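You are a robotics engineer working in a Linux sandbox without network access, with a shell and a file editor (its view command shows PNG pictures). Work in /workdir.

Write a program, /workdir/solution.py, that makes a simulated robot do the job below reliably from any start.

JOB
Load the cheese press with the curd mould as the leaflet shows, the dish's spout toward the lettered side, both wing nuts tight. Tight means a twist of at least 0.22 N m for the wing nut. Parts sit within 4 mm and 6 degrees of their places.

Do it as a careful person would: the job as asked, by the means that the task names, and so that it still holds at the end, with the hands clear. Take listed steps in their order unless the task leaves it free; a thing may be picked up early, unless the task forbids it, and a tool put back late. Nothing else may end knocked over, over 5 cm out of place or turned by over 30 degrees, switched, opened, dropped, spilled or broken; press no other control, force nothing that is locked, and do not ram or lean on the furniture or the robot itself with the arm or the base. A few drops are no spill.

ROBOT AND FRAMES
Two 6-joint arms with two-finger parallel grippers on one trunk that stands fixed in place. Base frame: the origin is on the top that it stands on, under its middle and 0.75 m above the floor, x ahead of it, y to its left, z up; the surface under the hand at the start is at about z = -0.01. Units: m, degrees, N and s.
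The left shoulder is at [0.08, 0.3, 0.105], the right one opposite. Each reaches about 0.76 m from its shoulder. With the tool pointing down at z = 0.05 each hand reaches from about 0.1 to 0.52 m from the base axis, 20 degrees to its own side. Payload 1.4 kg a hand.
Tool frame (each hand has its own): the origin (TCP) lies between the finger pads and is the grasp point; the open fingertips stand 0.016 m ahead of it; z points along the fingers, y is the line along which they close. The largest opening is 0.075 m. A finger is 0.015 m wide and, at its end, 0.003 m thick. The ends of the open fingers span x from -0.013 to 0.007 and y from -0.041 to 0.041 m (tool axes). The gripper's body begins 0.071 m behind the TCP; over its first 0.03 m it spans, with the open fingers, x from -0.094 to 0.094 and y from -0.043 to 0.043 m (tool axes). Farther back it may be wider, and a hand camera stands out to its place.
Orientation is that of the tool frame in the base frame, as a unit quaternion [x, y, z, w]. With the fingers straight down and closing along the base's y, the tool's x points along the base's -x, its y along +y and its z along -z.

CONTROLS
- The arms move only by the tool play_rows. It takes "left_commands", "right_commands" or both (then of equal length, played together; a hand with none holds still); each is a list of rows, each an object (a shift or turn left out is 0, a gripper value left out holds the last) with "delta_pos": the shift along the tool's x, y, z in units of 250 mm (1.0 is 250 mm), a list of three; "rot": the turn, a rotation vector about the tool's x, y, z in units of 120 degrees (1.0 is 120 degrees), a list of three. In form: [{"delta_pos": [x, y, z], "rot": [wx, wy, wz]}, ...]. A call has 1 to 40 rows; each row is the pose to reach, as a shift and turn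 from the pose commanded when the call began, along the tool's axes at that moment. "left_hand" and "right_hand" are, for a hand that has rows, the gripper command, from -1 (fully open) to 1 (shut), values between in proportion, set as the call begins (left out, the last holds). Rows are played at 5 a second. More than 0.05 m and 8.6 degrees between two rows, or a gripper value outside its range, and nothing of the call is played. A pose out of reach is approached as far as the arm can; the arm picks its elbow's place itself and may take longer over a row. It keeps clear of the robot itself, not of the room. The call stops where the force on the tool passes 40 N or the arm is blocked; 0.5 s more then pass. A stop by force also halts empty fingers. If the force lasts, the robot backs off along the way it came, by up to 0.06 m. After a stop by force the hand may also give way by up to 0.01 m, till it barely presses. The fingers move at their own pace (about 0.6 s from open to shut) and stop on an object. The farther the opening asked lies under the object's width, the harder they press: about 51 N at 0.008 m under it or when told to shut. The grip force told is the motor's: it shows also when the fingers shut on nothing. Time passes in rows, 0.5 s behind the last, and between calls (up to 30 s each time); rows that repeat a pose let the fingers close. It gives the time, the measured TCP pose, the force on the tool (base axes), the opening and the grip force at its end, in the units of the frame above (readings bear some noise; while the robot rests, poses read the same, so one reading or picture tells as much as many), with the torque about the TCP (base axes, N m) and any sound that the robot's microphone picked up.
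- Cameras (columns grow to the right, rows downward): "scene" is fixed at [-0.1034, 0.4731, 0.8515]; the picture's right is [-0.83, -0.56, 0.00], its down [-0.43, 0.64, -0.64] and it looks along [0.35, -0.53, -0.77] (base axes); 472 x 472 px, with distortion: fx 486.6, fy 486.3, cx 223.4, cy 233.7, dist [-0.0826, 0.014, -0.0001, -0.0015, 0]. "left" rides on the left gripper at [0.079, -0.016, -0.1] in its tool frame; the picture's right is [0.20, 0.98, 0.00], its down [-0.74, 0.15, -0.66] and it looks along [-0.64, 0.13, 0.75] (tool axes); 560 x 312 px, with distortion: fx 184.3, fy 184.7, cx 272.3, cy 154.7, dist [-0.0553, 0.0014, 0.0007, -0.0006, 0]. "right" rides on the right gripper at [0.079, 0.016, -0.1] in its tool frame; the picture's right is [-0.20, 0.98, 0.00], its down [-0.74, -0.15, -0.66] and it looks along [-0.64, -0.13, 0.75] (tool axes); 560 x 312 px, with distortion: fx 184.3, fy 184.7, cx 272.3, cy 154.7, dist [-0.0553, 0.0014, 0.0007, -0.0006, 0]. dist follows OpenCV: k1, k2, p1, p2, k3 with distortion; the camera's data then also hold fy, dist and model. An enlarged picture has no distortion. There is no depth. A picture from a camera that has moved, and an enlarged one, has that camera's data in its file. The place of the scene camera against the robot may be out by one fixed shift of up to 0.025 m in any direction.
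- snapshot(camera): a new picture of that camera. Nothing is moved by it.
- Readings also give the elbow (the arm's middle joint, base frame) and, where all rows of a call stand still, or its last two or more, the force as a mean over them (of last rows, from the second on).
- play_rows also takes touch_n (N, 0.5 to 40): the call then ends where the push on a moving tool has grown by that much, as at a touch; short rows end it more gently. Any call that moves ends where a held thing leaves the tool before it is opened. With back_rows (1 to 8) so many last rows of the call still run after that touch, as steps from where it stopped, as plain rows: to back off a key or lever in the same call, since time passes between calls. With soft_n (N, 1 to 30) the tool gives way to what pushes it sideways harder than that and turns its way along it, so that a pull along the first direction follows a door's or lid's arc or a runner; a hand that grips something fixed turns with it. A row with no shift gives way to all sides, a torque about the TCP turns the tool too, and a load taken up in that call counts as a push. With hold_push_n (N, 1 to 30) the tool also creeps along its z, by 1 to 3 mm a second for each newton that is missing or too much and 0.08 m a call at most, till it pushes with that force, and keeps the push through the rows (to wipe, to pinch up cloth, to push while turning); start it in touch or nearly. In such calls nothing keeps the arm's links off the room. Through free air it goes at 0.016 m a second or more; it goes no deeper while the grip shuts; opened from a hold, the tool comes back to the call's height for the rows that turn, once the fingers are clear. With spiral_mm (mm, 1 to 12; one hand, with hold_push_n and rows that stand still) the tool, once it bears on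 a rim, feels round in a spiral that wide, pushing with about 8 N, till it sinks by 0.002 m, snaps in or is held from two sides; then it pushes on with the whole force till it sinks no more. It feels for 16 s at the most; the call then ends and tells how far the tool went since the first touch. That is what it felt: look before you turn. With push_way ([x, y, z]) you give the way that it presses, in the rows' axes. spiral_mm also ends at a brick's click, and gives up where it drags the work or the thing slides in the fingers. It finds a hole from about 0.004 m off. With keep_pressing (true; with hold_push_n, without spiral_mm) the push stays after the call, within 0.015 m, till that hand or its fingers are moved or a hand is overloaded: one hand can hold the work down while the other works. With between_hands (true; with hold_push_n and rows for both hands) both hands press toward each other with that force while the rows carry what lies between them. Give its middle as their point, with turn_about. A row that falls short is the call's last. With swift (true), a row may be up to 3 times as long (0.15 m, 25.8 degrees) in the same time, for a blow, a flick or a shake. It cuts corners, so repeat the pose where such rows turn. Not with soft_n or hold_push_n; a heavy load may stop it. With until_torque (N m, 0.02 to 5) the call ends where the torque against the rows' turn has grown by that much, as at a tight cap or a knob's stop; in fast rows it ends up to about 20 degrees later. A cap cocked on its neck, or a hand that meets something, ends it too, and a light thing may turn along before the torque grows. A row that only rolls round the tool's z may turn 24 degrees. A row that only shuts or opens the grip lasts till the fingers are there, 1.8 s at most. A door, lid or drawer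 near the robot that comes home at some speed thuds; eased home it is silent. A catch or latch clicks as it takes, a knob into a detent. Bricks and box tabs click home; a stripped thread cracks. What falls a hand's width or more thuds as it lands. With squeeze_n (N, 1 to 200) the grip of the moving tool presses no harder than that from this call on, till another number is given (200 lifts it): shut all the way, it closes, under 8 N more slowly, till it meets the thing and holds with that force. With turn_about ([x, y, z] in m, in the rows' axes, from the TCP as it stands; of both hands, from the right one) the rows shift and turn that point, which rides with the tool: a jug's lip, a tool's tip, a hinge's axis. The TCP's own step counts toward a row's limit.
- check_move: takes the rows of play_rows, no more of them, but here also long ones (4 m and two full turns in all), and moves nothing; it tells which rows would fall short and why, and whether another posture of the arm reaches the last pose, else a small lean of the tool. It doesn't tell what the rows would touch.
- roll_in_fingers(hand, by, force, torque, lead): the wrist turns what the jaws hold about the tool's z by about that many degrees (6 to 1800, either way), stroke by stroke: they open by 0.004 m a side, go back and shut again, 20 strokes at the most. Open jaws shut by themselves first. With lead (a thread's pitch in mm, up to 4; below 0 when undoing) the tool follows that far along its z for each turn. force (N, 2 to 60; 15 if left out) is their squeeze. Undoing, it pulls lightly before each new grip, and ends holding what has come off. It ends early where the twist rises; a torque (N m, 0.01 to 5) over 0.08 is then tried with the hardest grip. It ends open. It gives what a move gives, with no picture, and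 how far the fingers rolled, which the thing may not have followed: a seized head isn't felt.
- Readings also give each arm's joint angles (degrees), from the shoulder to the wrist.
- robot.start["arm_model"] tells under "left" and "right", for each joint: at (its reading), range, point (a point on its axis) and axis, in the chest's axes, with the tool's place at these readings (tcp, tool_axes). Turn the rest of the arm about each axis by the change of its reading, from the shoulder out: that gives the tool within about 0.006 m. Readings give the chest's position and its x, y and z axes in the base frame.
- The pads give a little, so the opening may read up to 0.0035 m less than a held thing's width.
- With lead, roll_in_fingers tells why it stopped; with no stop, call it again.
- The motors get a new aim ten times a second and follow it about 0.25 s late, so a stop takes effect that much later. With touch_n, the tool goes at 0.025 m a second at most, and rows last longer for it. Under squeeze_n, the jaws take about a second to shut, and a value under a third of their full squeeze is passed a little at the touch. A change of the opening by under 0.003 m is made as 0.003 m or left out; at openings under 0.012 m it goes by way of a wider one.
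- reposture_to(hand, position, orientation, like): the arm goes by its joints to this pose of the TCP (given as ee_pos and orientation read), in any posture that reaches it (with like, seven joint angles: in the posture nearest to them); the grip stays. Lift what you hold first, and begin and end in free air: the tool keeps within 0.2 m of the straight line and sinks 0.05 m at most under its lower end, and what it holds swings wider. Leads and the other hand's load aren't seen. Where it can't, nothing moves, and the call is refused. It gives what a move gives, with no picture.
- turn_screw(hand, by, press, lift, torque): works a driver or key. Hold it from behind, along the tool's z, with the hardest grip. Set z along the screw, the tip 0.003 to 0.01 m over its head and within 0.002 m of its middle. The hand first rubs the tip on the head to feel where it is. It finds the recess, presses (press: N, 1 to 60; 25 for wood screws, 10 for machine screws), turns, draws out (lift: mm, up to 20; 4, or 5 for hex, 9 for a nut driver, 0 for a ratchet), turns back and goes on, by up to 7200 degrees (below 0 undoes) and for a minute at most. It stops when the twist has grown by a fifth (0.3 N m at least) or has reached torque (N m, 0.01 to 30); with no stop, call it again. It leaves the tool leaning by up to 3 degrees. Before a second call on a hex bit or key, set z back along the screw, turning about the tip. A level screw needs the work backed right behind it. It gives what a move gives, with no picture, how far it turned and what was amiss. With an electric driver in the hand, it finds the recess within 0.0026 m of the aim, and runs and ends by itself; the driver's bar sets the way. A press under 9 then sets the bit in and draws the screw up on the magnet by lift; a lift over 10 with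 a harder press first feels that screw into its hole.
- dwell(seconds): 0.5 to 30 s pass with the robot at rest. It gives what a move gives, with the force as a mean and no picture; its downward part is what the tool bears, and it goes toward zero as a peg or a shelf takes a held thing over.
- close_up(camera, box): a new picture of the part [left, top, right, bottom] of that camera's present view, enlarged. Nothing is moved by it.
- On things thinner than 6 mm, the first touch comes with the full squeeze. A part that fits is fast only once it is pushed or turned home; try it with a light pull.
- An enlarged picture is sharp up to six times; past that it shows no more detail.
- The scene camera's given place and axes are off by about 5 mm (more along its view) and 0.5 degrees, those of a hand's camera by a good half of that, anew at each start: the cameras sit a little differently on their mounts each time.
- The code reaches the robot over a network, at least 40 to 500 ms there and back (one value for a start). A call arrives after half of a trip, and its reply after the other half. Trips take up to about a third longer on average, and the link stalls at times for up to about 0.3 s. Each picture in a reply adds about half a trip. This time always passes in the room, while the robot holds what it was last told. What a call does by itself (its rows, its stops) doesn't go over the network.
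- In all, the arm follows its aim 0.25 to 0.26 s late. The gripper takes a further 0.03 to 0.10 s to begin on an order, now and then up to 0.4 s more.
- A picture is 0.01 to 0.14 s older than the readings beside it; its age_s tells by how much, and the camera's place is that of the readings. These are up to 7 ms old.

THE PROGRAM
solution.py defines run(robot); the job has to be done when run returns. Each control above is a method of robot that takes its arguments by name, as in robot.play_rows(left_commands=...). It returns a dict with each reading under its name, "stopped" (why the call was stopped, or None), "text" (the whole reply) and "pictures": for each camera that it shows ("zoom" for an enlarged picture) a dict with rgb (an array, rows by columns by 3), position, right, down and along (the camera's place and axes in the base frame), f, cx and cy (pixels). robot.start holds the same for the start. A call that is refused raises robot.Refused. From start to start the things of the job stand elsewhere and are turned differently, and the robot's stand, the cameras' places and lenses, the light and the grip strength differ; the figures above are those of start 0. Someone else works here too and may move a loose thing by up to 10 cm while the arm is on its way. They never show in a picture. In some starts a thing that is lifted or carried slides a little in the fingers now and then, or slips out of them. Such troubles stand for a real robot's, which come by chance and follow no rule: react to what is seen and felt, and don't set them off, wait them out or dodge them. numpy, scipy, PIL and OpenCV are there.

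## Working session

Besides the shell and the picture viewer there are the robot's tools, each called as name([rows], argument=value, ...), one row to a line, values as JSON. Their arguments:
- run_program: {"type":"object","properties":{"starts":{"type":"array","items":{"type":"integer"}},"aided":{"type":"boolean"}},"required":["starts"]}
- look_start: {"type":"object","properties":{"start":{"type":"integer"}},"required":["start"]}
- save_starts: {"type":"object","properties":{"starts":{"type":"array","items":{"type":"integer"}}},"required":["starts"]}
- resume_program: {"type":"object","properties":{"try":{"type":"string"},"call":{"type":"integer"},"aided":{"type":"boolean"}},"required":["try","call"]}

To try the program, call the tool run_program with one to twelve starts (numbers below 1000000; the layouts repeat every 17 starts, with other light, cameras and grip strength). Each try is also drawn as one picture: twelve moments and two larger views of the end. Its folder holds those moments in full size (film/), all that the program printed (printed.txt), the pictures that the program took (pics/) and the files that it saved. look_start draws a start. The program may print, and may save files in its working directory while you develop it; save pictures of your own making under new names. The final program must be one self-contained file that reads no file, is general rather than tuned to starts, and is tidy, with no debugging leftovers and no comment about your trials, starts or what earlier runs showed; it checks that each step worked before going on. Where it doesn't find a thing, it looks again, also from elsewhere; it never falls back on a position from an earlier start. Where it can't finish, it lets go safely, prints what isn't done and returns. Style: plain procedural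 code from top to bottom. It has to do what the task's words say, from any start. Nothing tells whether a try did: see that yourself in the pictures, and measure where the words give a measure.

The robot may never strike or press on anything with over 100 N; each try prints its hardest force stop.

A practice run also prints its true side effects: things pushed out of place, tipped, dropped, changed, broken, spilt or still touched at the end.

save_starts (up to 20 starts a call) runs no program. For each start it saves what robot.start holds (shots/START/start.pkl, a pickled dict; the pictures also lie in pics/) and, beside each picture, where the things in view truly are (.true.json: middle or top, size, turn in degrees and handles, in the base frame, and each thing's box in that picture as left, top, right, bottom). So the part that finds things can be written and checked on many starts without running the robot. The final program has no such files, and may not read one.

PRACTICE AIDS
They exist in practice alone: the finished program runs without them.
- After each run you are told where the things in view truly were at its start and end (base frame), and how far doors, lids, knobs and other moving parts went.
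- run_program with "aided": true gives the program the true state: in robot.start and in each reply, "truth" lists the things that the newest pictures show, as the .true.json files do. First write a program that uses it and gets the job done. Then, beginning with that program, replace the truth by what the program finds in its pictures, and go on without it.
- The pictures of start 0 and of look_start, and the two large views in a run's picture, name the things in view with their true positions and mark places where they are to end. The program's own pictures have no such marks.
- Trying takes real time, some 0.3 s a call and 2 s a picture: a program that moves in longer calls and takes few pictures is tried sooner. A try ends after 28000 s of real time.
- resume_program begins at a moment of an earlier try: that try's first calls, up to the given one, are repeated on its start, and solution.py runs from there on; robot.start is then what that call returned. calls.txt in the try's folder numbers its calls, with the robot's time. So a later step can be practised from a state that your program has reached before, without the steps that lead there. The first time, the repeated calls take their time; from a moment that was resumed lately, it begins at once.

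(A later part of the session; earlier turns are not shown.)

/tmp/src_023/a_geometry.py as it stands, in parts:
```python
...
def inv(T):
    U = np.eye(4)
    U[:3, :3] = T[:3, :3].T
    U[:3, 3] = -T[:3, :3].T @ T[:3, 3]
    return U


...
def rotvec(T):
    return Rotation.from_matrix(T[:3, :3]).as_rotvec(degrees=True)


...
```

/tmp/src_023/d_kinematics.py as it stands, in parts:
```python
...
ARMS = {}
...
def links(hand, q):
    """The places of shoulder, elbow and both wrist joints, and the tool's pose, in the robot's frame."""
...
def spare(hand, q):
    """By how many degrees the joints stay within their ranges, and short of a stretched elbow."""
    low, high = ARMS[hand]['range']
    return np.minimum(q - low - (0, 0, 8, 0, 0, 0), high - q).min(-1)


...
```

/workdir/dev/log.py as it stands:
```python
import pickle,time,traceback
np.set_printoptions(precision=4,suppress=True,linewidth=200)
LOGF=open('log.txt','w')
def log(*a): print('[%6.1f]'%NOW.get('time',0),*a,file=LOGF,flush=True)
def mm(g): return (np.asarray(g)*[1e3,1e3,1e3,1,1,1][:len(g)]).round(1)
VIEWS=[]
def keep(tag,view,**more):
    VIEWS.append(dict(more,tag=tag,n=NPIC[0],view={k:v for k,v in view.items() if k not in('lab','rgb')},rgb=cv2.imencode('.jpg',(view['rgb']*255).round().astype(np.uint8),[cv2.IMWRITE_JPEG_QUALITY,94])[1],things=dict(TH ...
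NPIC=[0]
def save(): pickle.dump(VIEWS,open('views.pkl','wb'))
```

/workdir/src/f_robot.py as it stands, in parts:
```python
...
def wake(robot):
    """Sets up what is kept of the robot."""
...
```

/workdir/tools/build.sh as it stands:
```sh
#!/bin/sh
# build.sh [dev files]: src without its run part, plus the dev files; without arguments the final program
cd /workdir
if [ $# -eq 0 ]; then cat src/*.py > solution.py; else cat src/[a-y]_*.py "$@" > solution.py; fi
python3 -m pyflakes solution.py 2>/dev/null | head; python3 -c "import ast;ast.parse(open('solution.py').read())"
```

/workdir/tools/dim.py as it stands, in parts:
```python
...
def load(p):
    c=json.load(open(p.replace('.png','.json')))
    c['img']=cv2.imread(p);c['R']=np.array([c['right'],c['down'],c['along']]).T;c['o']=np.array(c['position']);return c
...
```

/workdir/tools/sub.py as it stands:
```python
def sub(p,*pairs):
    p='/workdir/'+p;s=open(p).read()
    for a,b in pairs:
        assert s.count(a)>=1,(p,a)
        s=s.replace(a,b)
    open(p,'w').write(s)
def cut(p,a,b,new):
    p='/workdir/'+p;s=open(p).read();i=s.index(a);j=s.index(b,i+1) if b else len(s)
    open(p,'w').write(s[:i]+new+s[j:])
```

```bash
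cd /workdir && for d in runs/024_*; do echo -n "$d: "; grep -E "jaws (left|right) 0.000" $d/log.txt | awk '{for(i=1;i<=NF;i++) if($i ~ /N$/) printf "%s%s ", substr($(i-4),1,1), $i}'; echo; done
python3 - <<'E'
import glob,re
for d in sorted(glob.glob('/workdir/runs/024_*')):
    peaks=[];cur=[]
    for l in open(d+'/log.txt'):
        if '## step' in l:
            cur.append(float(re.search(r'M\[(.*?)\]',l).group(1).split()[2]))
        elif '## stroke' in l and cur:
            dd=re.search(r' d(-?\d+)',l).group(1)
            pk=0;sl=False
            for c in cur:
                if c<pk-0.08: sl=True;break
                pk=max(pk,c)
            peaks.append('%s%.2f(d%s)'%('s' if sl else '',pk,dd));cur=[]
    print(d[-7:],' '.join(peaks))
E
```

```text
runs/024_start1: l60N l60N l60N l60N l60N r60N l60N 
runs/024_start10: r52N l52N l52N r52N r52N r52N r52N l52N r52N l52N 
runs/024_start11: l58N l58N r58N r58N r58N 
runs/024_start12: l59N l59N l59N r59N r60N l59N r59N l59N r59N 
runs/024_start14: l56N l56N r56N r56N r56N l56N r56N l56N 
runs/024_start16: l56N l56N r56N l56N 
runs/024_start2: l56N l55N r56N r56N l56N l56N r56N 
runs/024_start4: r51N r51N r50N r51N r51N r51N r51N 
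runs/024_start5: l56N l56N l56N l57N r56N l56N l56N l56N l56N r56N l56N l56N l55N 
runs/024_start7: l51N r51N r51N r51N r50N r51N r51N l52N r51N r51N l52N 
runs/024_start8: l58N l58N r58N l58N r58N l58N r58N l58N 
runs/024_start9: l60N l60N l60N r60N r60N l60N r60N l60N l60N l60N l60N l60N l60N l60N 
_start1 
start10 0.60(d41) s0.55(d-32) s0.52(d-32) s0.52(d-33) s0.53(d-33) 0.56(d-32) s0.53(d-33) s0.52(d-32) 0.57(d-32) s0.49(d-32) s0.48(d-32)
start11 
start12 0.57(d40) 0.56(d-33) 0.64(d-32) 0.57(d-33)
start14 0.61(d41) s0.54(d-33) s0.51(d-32) s0.30(d-25) 1.05(d39) s0.45(d-33) 0.94(d32) s0.49(d-33) 1.10(d27) s0.49(d-28) 0.56(d22)
start16 
_start2 0.57(d42) 0.57(d-33) s0.55(d-33) 0.57(d-32) 0.57(d-33)
_start4 0.59(d38) s0.50(d-32) s0.44(d-32) s0.48(d-32) s0.51(d-32) s0.44(d-32) s0.49(d-32) s0.49(d-32) s0.48(d-32) s0.46(d-32)
_start5 0.11(d39) 0.44(d-32) s0.52(d-31) s0.53(d-33) s0.53(d-33) s0.55(d-32) s0.53(d-33) s0.54(d-33) s0.54(d-32) s0.54(d-33) s0.55(d-33) 0.56(d-33) 0.49(d-31) 0.66(d44) s0.54(d-32) s0.51(d-32)
_start7 0.59(d42) s0.52(d-33) s0.47(d-32) s0.00(d-33) s0.49(d-33) s0.46(d-33) s0.46(d-33) s0.48(d-32) s0.48(d-33) s0.49(d-32)
_start8 0.56(d-32) s0.55(d-32) 0.60(d-31) 0.56(d-32)
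_start9 0.52(d-32) 0.52(d-34) 0.53(d-33) 0.54(d-33) 0.55(d-33) 0.57(d-33) 0.58(d-32) s0.55(d-32) 0.58(d-34) 0.55(d-33) 0.80(d43)
```

```bash
cd /workdir && awk -F'[][]' '$2>649' runs/024_start1/log.txt | grep -vE "fit_press" | cut -c1-230 | head -90
```

```text
[ 649.5] glide left True miss [-1.1  0.1 -0.6  0.4 -4.5 -0.2] F[ 0.  1. -2.]
[ 649.5]  sight_press True [-0.5  0.1  0.5 -2.1 -1.9  3.8]
[ 649.5]   fit_part #98 bar share 0.68 step [-0.   1.1 -0.9  0.6 -0.1 -0.2]
[ 649.5]  observe bar True [  0.4   0.7 142.3] y179.8 t0.6
[ 649.5] shows_seated bar True [('press bar', [0.33, 0.252, 0.151], -94.0)]
[ 649.5] CHECKPOINT bar call 250
[ 649.5] best_grip first nut 4.6 left b-20 o36
[ 649.5] best_grip second nut 68.6 left b-30 o36
[ 649.5] best_grip first nut 45.2 right b-30 o42
[ 649.5] best_grip second nut 4.4 left b-20 o36
[ 649.5] TROUBLE the first nut does not sit right
[ 649.5] best_grip first nut 45.2 right b-30 o42
[ 649.5] stopover first nut 5.5 [150.  60.   0.] y90.0 t0.0
[ 649.5] best_grip first nut 3.5 right b-10 o36
[ 665.1] travel left q[-130.   12.   67.   82.   90.    0.] miss [-1.2  1.1  1.3  0.5  0.3  0.1]
[ 665.1] best_grip first nut 3.5 right b-10 o36
[ 665.1] best_grip first nut 3.5 right b-10 o36
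[ 666.8]  jaws right 0.036 -> 0.0363 0N call 254
[ 683.0]  travel right q[28. 60. 23. 54. 88. -2.] miss [-2.3  3.5  5.4  0.7 -0.2  1.1]
[ 683.0]   fit_part #100 first nut share 0.57 step [ 1.4  3.5  4.6  2.1  0.  -0.9]
[ 683.0]  observe first nut True [ 293.2 -238.4    0. ] y36.3 t0.0
[ 688.8]   glide right True miss [-2.1 -3.5 -3.8 -0.6  0.5 -0. ] F[-4. -2. -1.]
[ 693.8]  settle right off 2.6 [-93.  -50.2 -29.9   0.1  -0.5  -0. ]
[ 693.8]   fit_part #101 first nut share 0.43 step [ 2.2 -1.1 -2.2 -0.  -0.3 -0.1]
[ 693.8]  observe first nut True [ 293.7 -238.4   -0. ] y36.5 t0.0
[ 696.2]   glide right True miss [-4.3 -3.1  5.  -0.4  0.6 -0.2] F[-2. -1.  7.]
[ 706.3]  settle right off 6.2 [-96.1 -50.2 -26.4  -0.1   0.8  -0. ]
[ 709.7]  glide right True miss [-95.9 -49.3  -2.   -0.1   0.8  -0. ] F[-3. -3. 10.]
[ 711.6]   glide right True miss [-8.8 -5.6 23.2 -0.2  0.8 -0.1] F[-4. -2. 10.]
[ 726.8]  settle right off 17.3 [-95.6 -50.2  -2.6  -0.1   0.8  -0.1]
[ 730.0]  glide right True miss [-98.4 -50.9 -38.3  -0.6   1.    0.2] F[-1. -2. -0.]
[ 730.0] take first nut False
[ 730.0] best_grip first nut 51.4 right b-30 o42
[ 730.0] stopover first nut 7.9 [150.  60.   0.] y120.0 t0.0
[ 730.0] best_grip first nut 5.8 right b-25 o36
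[ 730.0] best_grip first nut 5.8 right b-25 o36
[ 730.0] best_grip first nut 5.8 right b-25 o36
[ 734.9]  jaws right 0.036 -> 0.0363 0N call 270
[ 738.4]  travel right q[27. 63. 16. 58. 87. -1.] miss [ -0.9   0.2 -23.   -0.6   2.2   0. ]
[ 738.4]   fit_part #102 first nut share 0.48 step [ 0.6 -2.2  1.   0.1  0.1 -0.3]
[ 738.4]  observe first nut True [ 293.7 -238.8    0. ] y36.4 t0.0
[ 742.7]   glide right True miss [ -8.4  -5.2 -20.8  -1.8   2.9   0. ] F[1. 1. 3.]
[ 753.0]  settle right off 10.0 [-43.9 -22.5 -26.8  -1.    2.   -0. ]
[ 753.0]   fit_part #103 first nut share 0.44 step [ 1.   2.   1.1  0.1 -0.3  0.1]
[ 753.0]  observe first nut True [ 294.  -238.2    0. ] y36.4 t0.0
[ 755.2]   glide right True miss [ -8.6  -2.3 -13.6  -1.4   2.4   0.2] F[-2. -2.  2.]
[ 765.2]  settle right off 10.9 [-41.9 -22.2 -26.6  -1.    2.   -0. ]
[ 767.9]  glide right True miss [-42.5 -20.3  -2.7  -1.1   2.    0.1] F[-5. -4.  8.]
[ 769.5]   glide right True miss [-10.6  -7.2   6.9  -1.    2.   -0.1] F[-1. -1.  9.]
[ 784.7]  settle right off 13.9 [-41.9 -22.   -3.3  -0.9   1.9   0. ]
[ 787.5]  glide right True miss [-47.1 -23.5 -39.   -1.6   3.1   0.1] F[-1.  0. -1.]
[ 787.5] take first nut False
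[ 787.5] best_grip first nut 53.5 right b-20 o42
[ 787.5] stopover first nut 8.6 [150.  60.   0.] y75.0 t0.0
[ 787.5] best_grip first nut 6.6 right b-10 o42
[ 787.5] best_grip first nut 6.6 right b-10 o42
[ 787.5] best_grip first nut 6.6 right b-10 o42
[ 792.6]  jaws right 0.042 -> 0.0425 0N call 286
[ 797.5] TROUBLE the right arm was held up
[ 797.5] best_grip first nut 53.5 right b-20 o42
[ 797.5] stopover first nut 8.6 [150.  60.   0.] y75.0 t0.0
[ 797.5] best_grip first nut 6.6 right b-10 o42
[ 797.5] best_grip first nut 6.6 right b-10 o42
[ 797.5] best_grip first nut 6.6 right b-10 o42
[ 802.6]  jaws right 0.042 -> 0.0425 0N call 289
[ 807.6]   note STOP stopped in row 7 (right hand): the force on the tool passed its limit at 40 N (the readings are from after the stop); the commanded pose is now the measured one | time: 807.6 left_ee_pos: [-0.1594, 0.5617, 0.2
[ 808.6]   steady stopped in row 7 (right hand): the force on the tool passed its limit at 40 N (the readings are from after the stop); the commanded pose is now the measured one
[ 808.6] TROUBLE the right arm was held up
[ 808.6] best_grip first nut 53.5 right b-20 o42
[ 808.6] stopover first nut 8.6 [150.  60.   0.] y75.0 t0.0
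[ 808.6] best_grip first nut 6.6 right b-10 o42
[ 808.6] best_grip first nut 6.6 right b-10 o42
[ 808.6] best_grip first nut 6.6 right b-10 o42
[ 813.8]  jaws right 0.042 -> 0.0421 0N call 293
[ 818.9] TROUBLE the right arm was held up
[ 818.9] best_grip first nut 53.5 right b-20 o42
[ 818.9] stopover first nut 8.6 [150.  60.   0.] y75.0 t0.0
[ 818.9] best_grip first nut 6.6 right b-10 o42
[ 818.9] best_grip first nut 6.6 right b-10 o42
[ 818.9] best_grip first nut 6.6 right b-10 o42
[ 824.1]  jaws right 0.042 -> 0.0421 0N call 296
[ 829.2] TROUBLE the right arm was held up
[ 829.2] best_grip first nut 53.5 right b-20 o42
[ 829.2] stopover first nut 8.6 [150.  60.   0.] y75.0 t0.0
[ 829.2] best_grip first nut 6.6 right b-10 o42
[ 829.2] best_grip first nut 6.6 right b-10 o42
[ 829.2] best_grip first nut 6.6 right b-10 o42
[ 834.3]  jaws right 0.042 -> 0.0425 0N call 299
[ 839.4] TROUBLE the right arm was held up
[ 839.4] best_grip first nut 53.5 right b-20 o42
```

```bash
cd /workdir && cat tools/dbg.py && python3 - <<'E'
import pickle,numpy as np
np.set_printoptions(precision=3,suppress=True,linewidth=200)
for s in (1,2,4,11):
    S=pickle.load(open('runs/024_start%d/state_bar.pkl'%s,'rb'))
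    for h in ('left','right'):
        a=S['ARMS'][h];print(s,h,a['crank'],a['upper'],a['fore'],a['link'],a['range'].tolist(),S['ERRORS']['mean'][a['offsets']])
E
```

```text
import json,pickle,glob,sys
def load_src(*names):
    g={}
    for p in sorted(glob.glob('/workdir/src/*.py')):
        if not names or p.split('/')[-1][0] in names: exec(compile(open(p).read(),p,'exec'),g)
    return g
import numpy as np,cv2
np.set_printoptions(precision=4,suppress=True,linewidth=160)
def picture(p):
    c=json.load(open(p.replace('.png','.json')));c['rgb']=cv2.imread(p)[...,::-1].copy();return c
def draw(g,view,items,s=1,gain=1.0,others=()):
    im=np.clip(view['rgb'][...,::-1]*255*gain,0,255).astype(np.uint8)
    im=cv2.resize(im,None,fx=s,fy=s,interpolation=cv2.INTER_CUBIC)
    cols=[(0,0,255),(0,255,0),(255,255,0),(255,0,255),(0,255,255),(255,128,0),(0,128,255),(255,255,255)]
    for k,(b,T) in enumerate(items):
        b=g['SHAPES'][b] if isinstance(b,str) else b
        for p in (g['traced'](view,b,T,others)[1]+.5)*s-.5:
            x,y=int(round(p[0])),int(round(p[1]));im[y:y+(2 if s>1 else 1),x:x+2]=cols[k%8]
    return im
def sheet(ims,path,cols=3,labels=None):
    h=max(i.shape[0] for i in ims);w=max(i.shape[1] for i in ims);M=np.zeros((h*((len(ims)+cols-1)//cols),w*cols,3),np.uint8)
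    for k,i in enumerate(ims):
        y,x=k//cols*h,k%cols*w;M[y:y+i.shape[0],x:x+i.shape[1]]=i
        if labels: cv2.putText(M,str(labels[k]),(x+3,y+14),0,.45,(0,255,255),1)
    cv2.imwrite(path,M)
def truth(s):
    T={}
    for c in('scene','left','right'):
        for t in json.load(open(f'/workdir/shots/{s%17}/pics/000_{c}.true.json'))['things']: T[(t['name'],tuple(t['centre']))]=t
    return list(T.values())

def plot(series,title='',size=(320,260)):
    W,H=size;im=np.full((H,W,3),255,np.uint8)
    X=np.concatenate([s[0] for s in series]);Y=np.concatenate([s[1] for s in series])
    lo=np.array([X.min(),Y.min()]);hi=np.array([X.max(),Y.max()])+1e-9
    f=lambda x,y:(int(36+(x-lo[0])/(hi[0]-lo[0])*(W-44)),int(H-18-(y-lo[1])/(hi[1]-lo[1])*(H-34)))
    for a in(0,1):
        st=10**np.floor(np.log10((hi[a]-lo[a])/2));st*=2 if (hi[a]-lo[a])/st>10 else 1
        for v in np.arange(np.ceil(lo[a]/st),hi[a]/st)*st:
            p,q=(f(v,lo[1]),f(v,hi[1])) if a==0 else (f(lo[0],v),f(hi[0],v))
            cv2.line(im,p,q,(150,150,150) if abs(v)<1e-9 else (225,225,225));cv2.putText(im,'%g'%round(v,5),(p[0]-8,H-4) if a==0 else (1,p[1]+3),0,.32,(0,0,0))
    cols=[(0,0,220),(0,150,0),(220,0,0),(200,0,200),(0,150,200),(0,0,0)]
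    for k,s in enumerate(series):
        P=[f(x,y) for x,y in zip(s[0],s[1])]
        for p in P: cv2.circle(im,p,2,cols[k%6],-1)
        if len(s)>2: cv2.polylines(im,[np.array(P)],False,cols[k%6])
    cv2.putText(im,title,(40,11),0,.4,(0,0,0));return im

def views(path,only=None):
    V=pickle.load(open(path if path.endswith('pkl') else path+'/views.pkl','rb'))
    for k,d in enumerate(V):
        if only is not None and k not in only: continue
        v=d['view'];im=d.pop('rgb')
        if im.ndim<3: im=cv2.imdecode(im,1)
        v.setdefault('open',np.ones((1,1),np.float32))
        v['rgb']=im.astype(np.float32)/255
        v['lab']=cv2.GaussianBlur(cv2.cvtColor(v['rgb'],cv2.COLOR_RGB2LAB),(0,0),0.9)
    return V
def restore(g,d):
    g['THINGS'].clear();g['THINGS'].update(d['things']);g['ERRORS'].update(d['errors']);g['ARMS'].update(d['arms'])
KIND={'whey dish':'dish','curd mould':'mould','follower plate':'follower','pressure block':'block','press bar':'bar','wing nut':'nut','cheese press leaflet':'leaflet'}
EXTRA={12:[dict(name='wing nut',centre=[.055,.079,.006],yaw=-120)],16:[dict(name='wing nut',centre=[.261,-.151,.009],yaw=7)]}
def true_poses(g,s):
    out=[]
    for t in truth(s)+EXTRA.get(s%17,[]):
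        k=KIND[t['name']];T=g['shift'](*t['centre'][:2])@g['turn'](z=t['yaw']-(90 if k in('dish','bar') else 0))
        if k=='dish': T=T@g['shift'](-.015)
        out.append((k,T))
    return out
def mm(g): return (np.asarray(g)*[1e3,1e3,1e3,1,1,1][:len(g)]).round(1)
def survey_run(s): return '/workdir/runs/%s_start%d'%('010' if s<9 else '011',s)
1 left -13.758772210183423 0.26399509465139687 0.2522373881881907 0.07394260665088749 [[-148.0, -88.0, 2.0, -88.0, 2.0, -118.0], [173.0, 118.0, 175.0, 88.0, 178.0, 118.0]] [-0.539  0.134  0.454 -2.046 -1.927  3.836]
1 right -13.766802705882249 0.26399916666535145 0.2522641670947342 0.07405123851606625 [[-148.0, -88.0, 2.0, -88.0, 2.0, -118.0], [173.0, 118.0, 175.0, 88.0, 178.0, 118.0]] [ 0.314 -0.    -0.069 -0.372  0.877 -1.041]
2 left -13.758076484989559 0.2640373647800629 0.25228812893198127 0.07396862022790161 [[-148.0, -88.0, 2.0, -88.0, 2.0, -118.0], [173.0, 118.0, 175.0, 88.0, 178.0, 118.0]] [ 0.028  0.225  0.428 -3.296 -0.577 -1.538]
2 right -13.764165954356926 0.2640465489265103 0.2522559810985658 0.07400531685299835 [[-148.0, -88.0, 2.0, -88.0, 2.0, -118.0], [173.0, 118.0, 175.0, 88.0, 178.0, 118.0]] [ 1.063 -0.627  2.24  -1.271  2.753 -1.558]
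4 left -13.774086965297556 0.26402350274170666 0.25218909571985865 0.0740094417888048 [[-148.0, -88.0, 2.0, -88.0, 2.0, -118.0], [173.0, 118.0, 175.0, 88.0, 178.0, 118.0]] [-0. -0. -0. -0. -0. -0.]
4 right -13.76952944900168 0.2639913634950962 0.2522180405918657 0.07396791135765693 [[-148.0, -88.0, 2.0, -88.0, 2.0, -118.0], [173.0, 118.0, 175.0, 88.0, 178.0, 118.0]] [ 0.921 -0.249 -0.356 -1.069  1.065  0.214]
11 left -13.75346696362243 0.26404505297391956 0.25222061771393706 0.07395803911702302 [[-148.0, -88.0, 2.0, -88.0, 2.0, -118.0], [173.0, 118.0, 175.0, 88.0, 178.0, 118.0]] [ 0.634 -0.48   0.847  5.838  0.543  2.204]
11 right -13.776873872189576 0.2640028219546148 0.25226036153149384 0.07402749313059254 [[-148.0, -88.0, 2.0, -88.0, 2.0, -118.0], [173.0, 118.0, 175.0, 88.0, 178.0, 118.0]] [-1.078  0.658  0.441  3.073 -1.464 -3.773]
```

```bash
cd /workdir && awk -F'[][]' '$2>629 && $2<692' runs/024_start11/log.txt | grep -vE "fit_press" | cut -c1-230 | head -40; echo; awk -F'[][]' '$2>284 && $2<380' runs/024_start12/log.txt | grep -vE "fit_press" | cut -c1-200 | head -60; cat tools/ev_plan.py
```

```text
[ 629.1] glide right True miss [-0.5 -1.  -1.2 -0.1  0.2  0. ] F[-3. -3. -4.]
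[ 629.1]  sight_press True [-1.1  0.7  0.4  3.1 -1.5 -3.8]
[ 629.1]   fit_part #98 bar share 0.65 step [ 0.8 -0.3 -0.4  0.1  0.2  0.1]
[ 629.1]  observe bar True [  1.   -0.9 142.7] y-0.2 t0.2
[ 629.1] shows_seated bar True [('press bar', [0.304, 0.024, 0.142], 90.0)]
[ 629.1] CHECKPOINT bar call 245
[ 629.1] best_grip first nut 3.4 right b-30 o36
[ 629.1] best_grip second nut 4.5 right b-15 o60
[ 629.1] best_grip first nut 5.9 left b-10 o36
[ 629.1] best_grip second nut 1.5 right b-15 o36
[ 629.1] TROUBLE the first nut does not sit right
[ 629.1] best_grip first nut 5.9 left b-10 o36
[ 629.1] stopover first nut 3.5 [150. -60.   0.] y105.0 t0.0
[ 629.1] best_grip first nut 5.9 left b-10 o36
[ 629.1] best_grip first nut 5.9 left b-10 o36
[ 629.1] best_grip first nut 5.9 left b-10 o36
[ 636.8]  jaws left 0.036 -> 0.0365 0N call 247
[ 652.1]   travel right q[-130.   12.   67.   82.   90.   -0.] miss [ 1.4  6.3 -5.3  1.6 -1.5  0. ]
[ 676.1]   steady out of reach
[ 676.1] TROUBLE the left arm was stopped
[ 676.1] best_grip first nut 5.9 left b-10 o36
[ 676.1] stopover first nut 3.5 [150. -60.   0.] y105.0 t0.0
[ 676.1] best_grip first nut 5.9 left b-10 o36
[ 676.1] best_grip first nut 5.9 left b-10 o36
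[ 676.1] best_grip first nut 5.9 left b-10 o36
[ 681.5]  jaws left 0.036 -> 0.0365 0N call 254
[ 683.5]   steady out of reach
[ 683.5] TROUBLE the left arm was stopped
[ 683.5] best_grip first nut 5.9 left b-10 o36
[ 683.5] stopover first nut 3.5 [150. -60.   0.] y105.0 t0.0
[ 683.5] best_grip first nut 5.9 left b-10 o36
[ 683.5] best_grip first nut 5.9 left b-10 o36
[ 683.5] best_grip first nut 5.9 left b-10 o36
[ 688.9]  jaws left 0.036 -> 0.0365 0N call 257
[ 690.8]   steady out of reach
[ 690.8] TROUBLE the left arm was stopped
[ 690.8] best_grip first nut 5.9 left b-10 o36
[ 690.8] stopover first nut 3.5 [150. -60.   0.] y105.0 t0.0
[ 690.8] best_grip first nut 5.9 left b-10 o36
[ 690.8] best_grip first nut 5.9 left b-10 o36

[ 284.1] glide left True miss [-0.2 -0.2 -0.5  0.4  0.4 -0.1] F[ 0.  0. -3.]
[ 284.1]  sight_press True [ 0.3  1.4 -0.   1.1 -1.   0.8]
[ 284.1]   fit_part #60 mould share 0.73 step [ 0.7  0.5 -2.2  0.1  0.   0. ]
[ 284.1]  observe mould True [-2.2 -0.1 27.9] y-50.1 t0.1
[ 284.1] shows_seated mould True [('curd mould', [0.294, 0.055, 0.066], -128.0)]
[ 284.1] CHECKPOINT mould call 130
[ 284.1] TROUBLE the follower does not sit right
[ 284.1] best_grip follower 1.0 right b-15 o38
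[ 284.1] best_grip follower 1.0 right b-15 o38
[ 284.1] best_grip follower 1.0 right b-15 o38
[ 284.1] best_grip follower 1.0 right b-15 o38
[ 286.9]  jaws right 0.038 -> 0.0378 0N call 132
[ 305.7]   travel left q[-130.   11.   68.   81.   90.   -0.] miss [-0.1  1.  -0.3 -0.1  0.1 -0.1]
[ 321.6]  travel right q[ 31. -17. 119.  77.  74. -81.] miss [10.4  5.1  8.5  0.4 -1.1 -0. ]
[ 321.6]   fit_part #62 follower share 0.67 step [-0.7  4.2 -0.6 -0.1  0.2  0.5]
[ 321.6]  observe follower True [ -69.6 -251.    -0. ] y1.2 t0.1
[ 324.1]   glide right True miss [ 7.7  4.1  6.4  0.1 -0.4  0.1] F[-0. -0.  1.]
[ 333.6]  settle right off 4.9 [ 4.5  0.7  2.3  0.2 -0.8 -0.1]
[ 333.6]   fit_part #63 follower share 0.66 step [ 0.8  0.4  0.2 -0.2  0.  -0. ]
[ 333.6]  observe follower True [ -69.3 -250.8    0. ] y1.2 t0.0
[ 335.1]   glide right True miss [-1.4  0.1 -0.8 -0.1  0.3 -0. ] F[ 1. -1.  1.]
[ 335.1]  settle right off 1.5 [-1.4  0.1 -0.8 -0.1  0.3 -0. ]
[ 336.7]  glide right True miss [-0.3 -2.  -0.1 -0.1  0.1  0.1] F[-1.  0.  2.]
[ 346.3]  settle right off 0.6 [-0.6 -0.1  0.1  0.2  0.1 -0.1]
[ 347.7]  jaws right 0.000 -> 0.0207 59N call 147
[ 350.1]  glide right True miss [ 0.5 -0.2 -1.  -0.   0.1  0.1] F[ 0. -0. -2.]
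[ 350.1]   fit_part #64 follower share 0.58 step [-0.2  1.   0.6  0.   0.2 -0. ]
[ 350.1]  check_hold True part [ -69.6 -250.2   39.6] y1.3 t0.4
[ 350.1] take follower True
[ 350.1] lookout [ 0. -0.  0.  0. -0. -0.]
[ 357.7]  steady out of reach
[ 357.7] TROUBLE the right arm was stopped
[ 365.2] travel right q[ 34. -16. 125.  69. 104.  72.] miss [-9.  -1.7 -8.6  0.   1.  -0. ]
[ 365.2]  fit_part #65 follower share 0.54 step [0.  0.1 0.  0.2 0.1 0. ]
[ 365.2] check_hold True part [ -78.7 -252.6   61.4] y-148.8 t1.1
[ 367.3]  glide right True miss [-9.3 -3.8 -6.6 -0.1  1.   0.1] F[-1.  1.  2.]
[ 372.1] settle right off 9.0 [-7.6 -1.9 -6.1 -0.1  0.9  0.1]
[ 374.1] glide right True miss [-9.2 -3.9  4.7 -0.4  1.   0.7] F[-3. -0. 13.]
[ 375.6] jaws right 0.038 -> 0.0374 0N call 157
[ 378.0] glide right True miss [-8.  -5.3 -7.1 -0.3  0.5  0.1] F[ 0.  0. -2.]
[ 378.0] best_grip follower 1.0 right b-15 o38
[ 378.0] best_grip follower 1.0 right b-15 o38
[ 378.0] best_grip follower 1.0 right b-15 o38
[ 378.0] best_grip follower 1.0 right b-15 o38
[ 379.4]  jaws right 0.038 -> 0.0374 0N call 159
import sys;sys.path.insert(0,'/workdir/tools')
from dbg import *
import time
g=load_src();globals().update({k:v for k,v in g.items() if k not in('mm',)})
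def setup(s):
    st=pickle.load(open(f'/workdir/shots/{s}/start.pkl','rb'))
    class R: start=st
    wake(R)
    V=pickle.load(open(survey_run(s)+'/views.pkl','rb'))
    THINGS['press']=[d for d in V if d['tag']=='letters'][0]['things']['press']
    n=0
    for k,T in true_poses(g,s):
        if k=='nut': k=PARTS[5+n];n+=1
        if k!='leaflet': THINGS[k]=T
    d=[d for d in views(survey_run(s)) if d['tag']=='parked'][0]
    L=[d for d in V if d['tag']=='letters'][0]['view']['T']
    find_leaflet(dict(d['view'],T=L,open=np.ones((1,1),np.float32),cover=[]))
if __name__=='__main__':
  for s in range(17):
    setup(s);P=THINGS['press'];out=[];t0=time.time()
    for name in PARTS:
        kind=kind_of(name)
        if name==PARTS[5]: pair_nuts()
        c,hand,G,o=best_grip(name,seat_of(name),end_turns(name),True)
        txt='%s %s %.1f b%d%s'%(name[:3],hand[0],c,round(np.degrees(np.arcsin(G[2,0]))),'W' if kind=='nut' and o>.05 else '')
        if c>5:
            c2,T=stopover(name);txt+=' [%.1f %s]'%(c2,None if T is None else T[:2,3].round(2))
        out.append(txt)
        THINGS[name]=seat_of(name);PLACED.append(name)
    print(s,P[:2,3].round(2),'%.0fs'%(time.time()-t0),' | '.join(out))
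```

```bash
cd /workdir && ls runs/024_start12; grep -nE "^ *(14[6-9]|15[0-2])\b" runs/024_start12/calls.txt | cut -c1-600; awk -F'[][]' '$2>1027 && $2<1420' runs/024_start5/log.txt | grep -vE "fit_press|fit_part|glide" | cut -c1-150 | uniq | head -120
```

```text
calls.txt
film
film.png
log.txt
pics
printed.txt
solution.py
state_bar.pkl
state_block.pkl
state_dish.pkl
state_first_nut.pkl
state_first_nut_on.pkl
state_follower.pkl
state_mould.pkl
state_second_nut.pkl
state_second_nut_on.pkl
views.pkl
146:146 347.7 s play_rows
147:147 350.1 s play_rows
148:148 350.2 s close_up
149:149 356.9 s play_rows
150:150 357.7 s reposture_to
151:151 365.2 s play_rows
152:152 365.3 s close_up
[1027.8] screw_down first nut False 1981
[1027.8] CHECKPOINT first nut call 424
[1027.8] TROUBLE the second nut does not sit right
[1027.8] best_grip second nut 19.6 left b-10 o60
[1027.8] stopover second nut 8.4 [150. 480.   0.] y15.0 t0.0
[1027.8] best_grip second nut 6.3 left b0 o60
[1032.7]  jaws left 0.060 -> 0.0596 0N call 426
[1038.0]  travel left q[ 19. -28. 127.  84.  91.  44.] miss [ 0.9 -0.  -0.2  0.  -0.7 -0.4]
[1038.0]  observe second nut True [-124.   -87.6   -0. ] y125.0 t0.1
[1040.7]    steady out of reach
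[1042.7]    steady out of reach
[1042.7]  settle left off 28.5 [ 8.  -4.  42.6 -2.1 -4.7 -0.7]
[1042.7]  observe second nut True [-124.2  -88.     0. ] y125.0 t0.0
[1045.0]    steady out of reach
[1047.1]    steady out of reach
[1047.1]  settle left off 32.8 [ 9.8 -4.2 49.8 -2.5 -6.1 -0.6]
[1049.2]   steady out of reach
[1051.0]   steady out of reach
[1051.0] take second nut False
[1051.0] best_grip second nut 23.6 left b-10 o60
[1051.0] stopover second nut 8.9 [210.   0.   0.] y105.0 t0.0
[1051.0] best_grip second nut 6.5 right b-30 o42
[1065.3] travel left q[-130.   12.   67.   82.   90.   -0.] miss [ 0.3 -0.3 -0.3  0.4 -0.4  0.1]
[1065.3] best_grip second nut 6.5 right b-30 o42
[1066.8]  jaws right 0.042 -> 0.0414 0N call 444
[1088.0]  travel right q[ 76.  62.  14.  84.  67. -51.] miss [-2.5  2.1  3.5  0.9 -0.4  0.6]
[1088.0]  observe second nut True [-124.3  -88.1   -0.1] y123.2 t0.0
[1091.2]  settle right off 1.2 [-0.  -1.  -1.  -0.3  0.  -0.1]
[1091.2]  observe second nut True [-124.6  -87.8   -0. ] y123.0 t0.0
[1096.5]  settle right off 2.7 [ 2.  -0.8 -2.5 -0.5 -0.  -0.2]
[1098.7]   steady out of reach
[1100.3] take second nut False
[1100.3] best_grip second nut 22.9 right b-30 o42
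[1100.3] stopover second nut 9.9 [150. 480.   0.] y0.0 t0.0
[1100.3] best_grip second nut 7.7 left b0 o60
[1105.3]  jaws left 0.060 -> 0.0596 0N call 455
[1128.3]   travel right q[-130.   12.   67.   82.   90.   -0.] miss [ 1.1  1.6  1.3  0.   0.  -0.3]
[1142.8]   steady out of reach
[1142.8] TROUBLE the left arm was stopped
[1142.8] best_grip second nut 22.9 right b-30 o42
[1142.8] stopover second nut 9.9 [150. 480.   0.] y0.0 t0.0
[1142.8] best_grip second nut 7.7 left b0 o60
[1147.4]  jaws left 0.060 -> 0.0596 0N call 462
[1148.7]  travel left q[ 20. -31. 128.  84.  92.  44.] miss [ 1.3  0.5 -1.3  0.2  0.3 -0.2]
[1148.7]  observe second nut True [-124.9  -88.2   -0. ] y124.5 t0.0
[1151.1]    steady out of reach
[1152.3]    steady out of reach
[1152.3]  settle left off 26.8 [-0.5 -0.1 38.6  0.4  0.2 -1.2]
[1152.3]  observe second nut True [-124.9  -88.2    0.1] y124.6 t0.0
[1153.7]    steady out of reach
[1155.8]    steady out of reach
[1155.8]  settle left off 28.6 [-2.2  0.5 41.7  1.1  1.2 -0.6]
[1157.4]   steady out of reach
[1159.0]   steady out of reach
[1159.0] take second nut False
[1159.0] best_grip second nut 22.3 right b-30 o42
[1159.0] stopover second nut 10.8 [150. 480.   0.] y0.0 t0.0
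[1159.0] best_grip second nut 8.6 left b0 o60
[1163.7]  jaws left 0.060 -> 0.0596 0N call 476
[1165.2]  travel left q[ 20. -31. 128.  84.  93.  46.] miss [-1.2  0.9  1.1  0.2 -0.4  0.1]
[1165.2]  observe second nut True [-125.   -88.5    0. ] y124.7 t0.0
[1166.6]    steady out of reach
[1168.7]    steady out of reach
[1168.7]  settle left off 33.3 [ 0.9  0.7 41.3  0.1 -0.5  0.2]
[1168.7]  observe second nut True [-124.9  -88.4    0. ] y124.7 t0.0
[1170.8]    steady out of reach
[1171.9]    steady out of reach
[1171.9]  settle left off 30.8 [-0.7  0.4 45.4  0.6  0.5  0.2]
[1172.8]   steady out of reach
[1173.7]   steady out of reach
[1173.7] take second nut False
[1173.7] best_grip second nut 22.3 right b-30 o42
[1173.7] stopover second nut 11.4 [150. 480.   0.] y0.0 t0.0
[1173.7] best_grip second nut 9.1 left b0 o60
[1178.8]  jaws left 0.060 -> 0.0596 0N call 488
[1180.1]  travel left q[ 20. -32. 128.  84.  93.  46.] miss [-0.   0.2 -5.  -0.1 -0.6  0.4]
[1180.1]  observe second nut True [-124.7  -88.5    0. ] y124.8 t0.0
[1182.5]    steady out of reach
[1183.7]    steady out of reach
[1183.7]  settle left off 23.6 [ 0.1  0.3 34.6  0.2 -0.3  0.3]
[1183.7]  observe second nut True [-124.7  -88.5    0. ] y124.6 t0.0
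[1185.1]    steady out of reach
[1187.2]    steady out of reach
[1187.2]  settle left off 26.6 [-1.7  0.  39.6  0.6  0.8  0.2]
[1188.8]   steady out of reach
[1190.4]   steady out of reach
[1190.4] take second nut False
[1190.4] best_grip second nut 22.2 right b-30 o42
[1190.4] stopover second nut 11.8 [150. 480.   0.] y0.0 t0.0
[1190.4] best_grip second nut 9.5 left b0 o60
[1195.1]  jaws left 0.060 -> 0.0594 0N call 502
[1196.5]  travel left q[ 20. -31. 128.  84.  93.  47.] miss [-1.5  1.9  3.4 -0.1  0.2 -0.1]
[1196.5]  observe second nut True [-124.7  -88.6   -0. ] y124.8 t0.0
[1199.0]    steady out of reach
[1201.2]    steady out of reach
[1201.2]  settle left off 28.8 [-0.3 -0.1 37.7  0.2 -0.2 -0.3]
[1201.2]  observe second nut True [-124.7  -88.5    0. ] y124.7 t0.0
[1203.3]    steady out of reach
[1204.4]    steady out of reach
[1204.4]  settle left off 28.5 [-2.1 -0.9 43.3  0.9  1.3 -0.2]
[1206.1]   steady out of reach
[1207.7]   steady out of reach
[1207.7] take second nut False
[1207.7] best_grip second nut 22.2 right b-30 o42
[1207.7] stopover second nut 12.4 [150. 480.   0.] y0.0 t0.0
[1207.7] best_grip second nut 10.1 left b0 o60
[1212.5]  jaws left 0.060 -> 0.0596 0N call 517
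[1214.0]  travel left q[ 20. -31. 128.  84.  93.  47.] miss [-0.3 -0.8  1.6 -0.1 -0.1  0. ]
[1214.0]  observe second nut True [-124.6  -88.5   -0. ] y124.7 t0.0
[1216.6]    steady out of reach
[1217.8]    steady out of reach
[1217.8]  settle left off 25.2 [-0.9 -0.3 33.6  0.1  0.3 -0.1]
[1217.8]  observe second nut True [-124.7  -88.6   -0. ] y124.7 t0.0
[1219.2]    steady out of reach
[1221.3]    steady out of reach
[1221.3]  settle left off 26.3 [-2.  -0.4 39.8  0.5  1.3  0. ]
[1222.9]   steady out of reach
[1224.5]   steady out of reach
[1224.5] take second nut False
[1224.5] best_grip second nut 22.1 right b-30 o42
```

```bash
cd /workdir && python3 - <<'E'
import sys;sys.path.insert(0,'tools')
from sub import *
sub('src/d_kinematics.py',("(0, 0, 8, 0, 0, 0)","(0, 0, 18, 0, 0, 0)"))
E
cat > dev/c1.py <<'E'
def ask(robot,hand,q):
    arm=ARMS[hand]
    path=np.linspace(arm['aim'],q,13)[1:] if np.ndim(q)==1 else q
    steps=inv(links(hand,arm['aim'])[1])@links(hand,path)[1]
    rows=[dict(delta_pos=(T[:3,3]/0.25).tolist(),rot=(rotvec(T)/120).tolist()) for T in steps]
    return robot.check_move(**{hand+'_commands':rows})
def run(robot):
    wake(robot)
    for q in ([19,-28,127,84,91,44],[19,-20,140,64,91,44],[19,-10,145,50,91,44],[31,-17,119,77,74,-81],[90,10,80,80,90,0],[90,0,100,80,90,0],[0,-30,150,60,90,0],[0,-30,150,60,90,100],[0,60,10,80,90,0]):
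        t=time.time();r=ask(robot,'left',np.array(q,float))
        log(q,links('left',q)[1][:3,3],time.time()-t,{k:v for k,v in r.items() if k!='pictures'})
E
tools/build.sh dev/log.py dev/c1.py
```

```text
(no output)
```

run_program(starts=[5], aided=true)

```text
start 5: the program ran to its end; ended at 1 s after 9 calls; force stops 0; side effects: none; picture: runs/025_start5/film.png
truly, at the start (base frame, m): whey dish middle [0.176, 0.524, 0.005], turned 10.0 degrees; curd mould middle [0.41, 0.303, 0.035], turned 160.0 degrees; follower plate middle [0.041, 0.109, 0.009], turned 34.0 degrees; pressure block middle [0.203, 0.071, 0.02], turned -91.0 degrees; press bar middle [0.337, -0.072, 0.004], turned 55.0 degrees; wing nut middle [0.145, 0.236, 0.006], turned -63.0 degrees; wing nut middle [0.348, 0.134, 0.006], turned 21.0 degrees; cheese press leaflet middle [0.611, 0.364, 0.127], turned -90.0 degrees
truly, at the end (base frame, m): whey dish middle [0.176, 0.524, 0.005], turned 10.0 degrees; curd mould middle [0.41, 0.303, 0.035], turned 160.0 degrees; follower plate middle [0.041, 0.109, 0.009], turned 34.0 degrees; pressure block middle [0.203, 0.071, 0.02], turned -91.0 degrees; press bar middle [0.337, -0.072, 0.004], turned 55.0 degrees; wing nut middle [0.145, 0.236, 0.006], turned -63.0 degrees; wing nut middle [0.348, 0.134, 0.006], turned 21.0 degrees; cheese press leaflet middle [0.611, 0.364, 0.127], turned -90.0 degrees
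```

```bash
cd /workdir && cut -c1-900 runs/025_start5/log.txt
```

```text
[   0.0] [19, -28, 127, 84, 91, 44] [0.1484 0.2401 0.1202] 0.1787276268005371 {'stopped': None, 'text': 'every row is in reach', 'every row is in reach': '', 'truth': [{'name': 'whey dish', 'centre': [0.176, 0.524, 0.005], 'size': [0.116, 0.146, 0.02], 'yaw': 10.0, 'tilt': 0, 'foot_top_z': [-0.005, 0.015]}, {'name': 'curd mould', 'centre': [0.41, 0.303, 0.035], 'size': [0.086, 0.086, 0.08], 'yaw': 160.0, 'tilt': 0, 'foot_top_z': [-0.005, 0.075]}, {'name': 'follower plate', 'centre': [0.041, 0.109, 0.009], 'size': [0.076, 0.076, 0.028], 'yaw': 34.0, 'tilt': 0, 'foot_top_z': [-0.005, 0.023]}, {'name': 'pressure block', 'centre': [0.203, 0.071, 0.02], 'size': [0.048, 0.048, 0.05], 'yaw': -91.0, 'tilt': 0, 'foot_top_z': [-0.005, 0.045]}, {'name': 'press bar', 'centre': [0.337, -0.072, 0.004], 'size': [0.24, 0.038, 0.018], 'yaw': 55.0, 'tilt': 0, 'foot_top_z': [-0.005, 0.013]}, {'name': 'wing
[   0.0] [19, -20, 140, 64, 91, 44] [0.1676 0.2335 0.0445] 0.09664106369018555 {'stopped': None, 'text': 'every row is in reach', 'every row is in reach': '', 'truth': [{'name': 'whey dish', 'centre': [0.176, 0.524, 0.005], 'size': [0.116, 0.146, 0.02], 'yaw': 10.0, 'tilt': 0, 'foot_top_z': [-0.005, 0.015]}, {'name': 'curd mould', 'centre': [0.41, 0.303, 0.035], 'size': [0.086, 0.086, 0.08], 'yaw': 160.0, 'tilt': 0, 'foot_top_z': [-0.005, 0.075]}, {'name': 'follower plate', 'centre': [0.041, 0.109, 0.009], 'size': [0.076, 0.076, 0.028], 'yaw': 34.0, 'tilt': 0, 'foot_top_z': [-0.005, 0.023]}, {'name': 'pressure block', 'centre': [0.203, 0.071, 0.02], 'size': [0.048, 0.048, 0.05], 'yaw': -91.0, 'tilt': 0, 'foot_top_z': [-0.005, 0.045]}, {'name': 'press bar', 'centre': [0.337, -0.072, 0.004], 'size': [0.24, 0.038,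 0.018], 'yaw': 55.0, 'tilt': 0, 'foot_top_z': [-0.005, 0.013]}, {'name': 'win
[   0.0] [19, -10, 145, 50, 91, 44] [ 0.1807  0.229  -0.0029] 0.09427046775817871 {'stopped': None, 'text': 'every row is in reach', 'every row is in reach': '', 'truth': [{'name': 'whey dish', 'centre': [0.176, 0.524, 0.005], 'size': [0.116, 0.146, 0.02], 'yaw': 10.0, 'tilt': 0, 'foot_top_z': [-0.005, 0.015]}, {'name': 'curd mould', 'centre': [0.41, 0.303, 0.035], 'size': [0.086, 0.086, 0.08], 'yaw': 160.0, 'tilt': 0, 'foot_top_z': [-0.005, 0.075]}, {'name': 'follower plate', 'centre': [0.041, 0.109, 0.009], 'size': [0.076, 0.076, 0.028], 'yaw': 34.0, 'tilt': 0, 'foot_top_z': [-0.005, 0.023]}, {'name': 'pressure block', 'centre': [0.203, 0.071, 0.02], 'size': [0.048, 0.048, 0.05], 'yaw': -91.0, 'tilt': 0, 'foot_top_z': [-0.005, 0.045]}, {'name': 'press bar', 'centre': [0.337, -0.072, 0.004], 'size': [0.24, 0.038, 0.018], 'yaw': 55.0, 'tilt': 0, 'foot_top_z': [-0.005, 0.013]}, {'name': '
[   0.0] [31, -17, 119, 77, 74, -81] [0.2226 0.1974 0.1193] 0.10105156898498535 {'stopped': None, 'text': 'every row is in reach', 'every row is in reach': '', 'truth': [{'name': 'whey dish', 'centre': [0.176, 0.524, 0.005], 'size': [0.116, 0.146, 0.02], 'yaw': 10.0, 'tilt': 0, 'foot_top_z': [-0.005, 0.015]}, {'name': 'curd mould', 'centre': [0.41, 0.303, 0.035], 'size': [0.086, 0.086, 0.08], 'yaw': 160.0, 'tilt': 0, 'foot_top_z': [-0.005, 0.075]}, {'name': 'follower plate', 'centre': [0.041, 0.109, 0.009], 'size': [0.076, 0.076, 0.028], 'yaw': 34.0, 'tilt': 0, 'foot_top_z': [-0.005, 0.023]}, {'name': 'pressure block', 'centre': [0.203, 0.071, 0.02], 'size': [0.048, 0.048, 0.05], 'yaw': -91.0, 'tilt': 0, 'foot_top_z': [-0.005, 0.045]}, {'name': 'press bar', 'centre': [0.337, -0.072, 0.004], 'size': [0.24, 0.038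, 0.018], 'yaw': 55.0, 'tilt': 0, 'foot_top_z': [-0.005, 0.013]}, {'name': 'wi
[   0.0] [90, 10, 80, 80, 90, 0] [ 0.0599 -0.0093  0.1807] 0.09485650062561035 {'stopped': None, 'text': 'every row is in reach', 'every row is in reach': '', 'truth': [{'name': 'whey dish', 'centre': [0.176, 0.524, 0.005], 'size': [0.116, 0.146, 0.02], 'yaw': 10.0, 'tilt': 0, 'foot_top_z': [-0.005, 0.015]}, {'name': 'curd mould', 'centre': [0.41, 0.303, 0.035], 'size': [0.086, 0.086, 0.08], 'yaw': 160.0, 'tilt': 0, 'foot_top_z': [-0.005, 0.075]}, {'name': 'follower plate', 'centre': [0.041, 0.109, 0.009], 'size': [0.076, 0.076, 0.028], 'yaw': 34.0, 'tilt': 0, 'foot_top_z': [-0.005, 0.023]}, {'name': 'pressure block', 'centre': [0.203, 0.071, 0.02], 'size': [0.048, 0.048, 0.05], 'yaw': -91.0, 'tilt': 0, 'foot_top_z': [-0.005, 0.045]}, {'name': 'press bar', 'centre': [0.337, -0.072, 0.004], 'size': [0.24, 0.038, 0.018], 'yaw': 55.0, 'tilt': 0, 'foot_top_z': [-0.005, 0.013]}, {'name': 'win
[   0.0] [90, 0, 100, 80, 90, 0] [0.0599 0.0723 0.1453] 0.0934140682220459 {'stopped': None, 'text': 'every row is in reach', 'every row is in reach': '', 'truth': [{'name': 'whey dish', 'centre': [0.176, 0.524, 0.005], 'size': [0.116, 0.146, 0.02], 'yaw': 10.0, 'tilt': 0, 'foot_top_z': [-0.005, 0.015]}, {'name': 'curd mould', 'centre': [0.41, 0.303, 0.035], 'size': [0.086, 0.086, 0.08], 'yaw': 160.0, 'tilt': 0, 'foot_top_z': [-0.005, 0.075]}, {'name': 'follower plate', 'centre': [0.041, 0.109, 0.009], 'size': [0.076, 0.076, 0.028], 'yaw': 34.0, 'tilt': 0, 'foot_top_z': [-0.005, 0.023]}, {'name': 'pressure block', 'centre': [0.203, 0.071, 0.02], 'size': [0.048, 0.048, 0.05], 'yaw': -91.0, 'tilt': 0, 'foot_top_z': [-0.005, 0.045]}, {'name': 'press bar', 'centre': [0.337, -0.072, 0.004], 'size': [0.24, 0.038, 0.018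], 'yaw': 55.0, 'tilt': 0, 'foot_top_z': [-0.005, 0.013]}, {'name': 'wing nu
[   0.0] [0, -30, 150, 60, 90, 0] [0.146  0.2999 0.0228] 0.11682009696960449 {'stopped': None, 'text': "left hand would fall short: row 10, 11, 12 (row 10: the arm would meet the robot's body; short by 0.018 m and 0.0 degrees; no clear posture reaches the last pose from here; it does with the tool turned by [21.0, 21.0, 0.0] degrees about the base axes)", 'left hand would fall short': "row 10, 11, 12 (row 10: the arm would meet the robot's body; short by 0.018 m and 0.0 degrees; no clear posture reaches the last pose from here; it does with the tool turned by [21.0, 21.0, 0.0] degrees about the base axes)", 'truth': [{'name': 'whey dish', 'centre': [0.176, 0.524, 0.005], 'size': [0.116, 0.146, 0.02], 'yaw': 10.0, 'tilt': 0, 'foot_top_z': [-0.005, 0.015]}, {'name': 'curd mould', 'centre': [0.41, 0.303, 0.035], 'size': [0.086, 0.086, 0.08], 'yaw': 160.0, 'tilt': 0, 'foot_top_z': [-0.005, 0
[   0.0] [0, -30, 150, 60, 90, 100] [0.1977 0.2565 0.0228] 0.10150671005249023 {'stopped': None, 'text': 'every row is in reach', 'every row is in reach': '', 'truth': [{'name': 'whey dish', 'centre': [0.176, 0.524, 0.005], 'size': [0.116, 0.146, 0.02], 'yaw': 10.0, 'tilt': 0, 'foot_top_z': [-0.005, 0.015]}, {'name': 'curd mould', 'centre': [0.41, 0.303, 0.035], 'size': [0.086, 0.086, 0.08], 'yaw': 160.0, 'tilt': 0, 'foot_top_z': [-0.005, 0.075]}, {'name': 'follower plate', 'centre': [0.041, 0.109, 0.009], 'size': [0.076, 0.076, 0.028], 'yaw': 34.0, 'tilt': 0, 'foot_top_z': [-0.005, 0.023]}, {'name': 'pressure block', 'centre': [0.203, 0.071, 0.02], 'size': [0.048, 0.048, 0.05], 'yaw': -91.0, 'tilt': 0, 'foot_top_z': [-0.005, 0.045]}, {'name': 'press bar', 'centre': [0.337, -0.072, 0.004], 'size': [0.24, 0.038,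 0.018], 'yaw': 55.0, 'tilt': 0, 'foot_top_z': [-0.005, 0.013]}, {'name': 'win
[   0.0] [0, 60, 10, 80, 90, 0] [0.6003 0.2999 0.147 ] 0.09698033332824707 {'stopped': None, 'text': 'every row is in reach', 'every row is in reach': '', 'truth': [{'name': 'whey dish', 'centre': [0.176, 0.524, 0.005], 'size': [0.116, 0.146, 0.02], 'yaw': 10.0, 'tilt': 0, 'foot_top_z': [-0.005, 0.015]}, {'name': 'curd mould', 'centre': [0.41, 0.303, 0.035], 'size': [0.086, 0.086, 0.08], 'yaw': 160.0, 'tilt': 0, 'foot_top_z': [-0.005, 0.075]}, {'name': 'follower plate', 'centre': [0.041, 0.109, 0.009], 'size': [0.076, 0.076, 0.028], 'yaw': 34.0, 'tilt': 0, 'foot_top_z': [-0.005, 0.023]}, {'name': 'pressure block', 'centre': [0.203, 0.071, 0.02], 'size': [0.048, 0.048, 0.05], 'yaw': -91.0, 'tilt': 0, 'foot_top_z': [-0.005, 0.045]}, {'name': 'press bar', 'centre': [0.337, -0.072, 0.004], 'size': [0.24, 0.038, 0.018], 'yaw': 55.0, 'tilt': 0, 'foot_top_z': [-0.005, 0.013]}, {'name': 'wing nu
```

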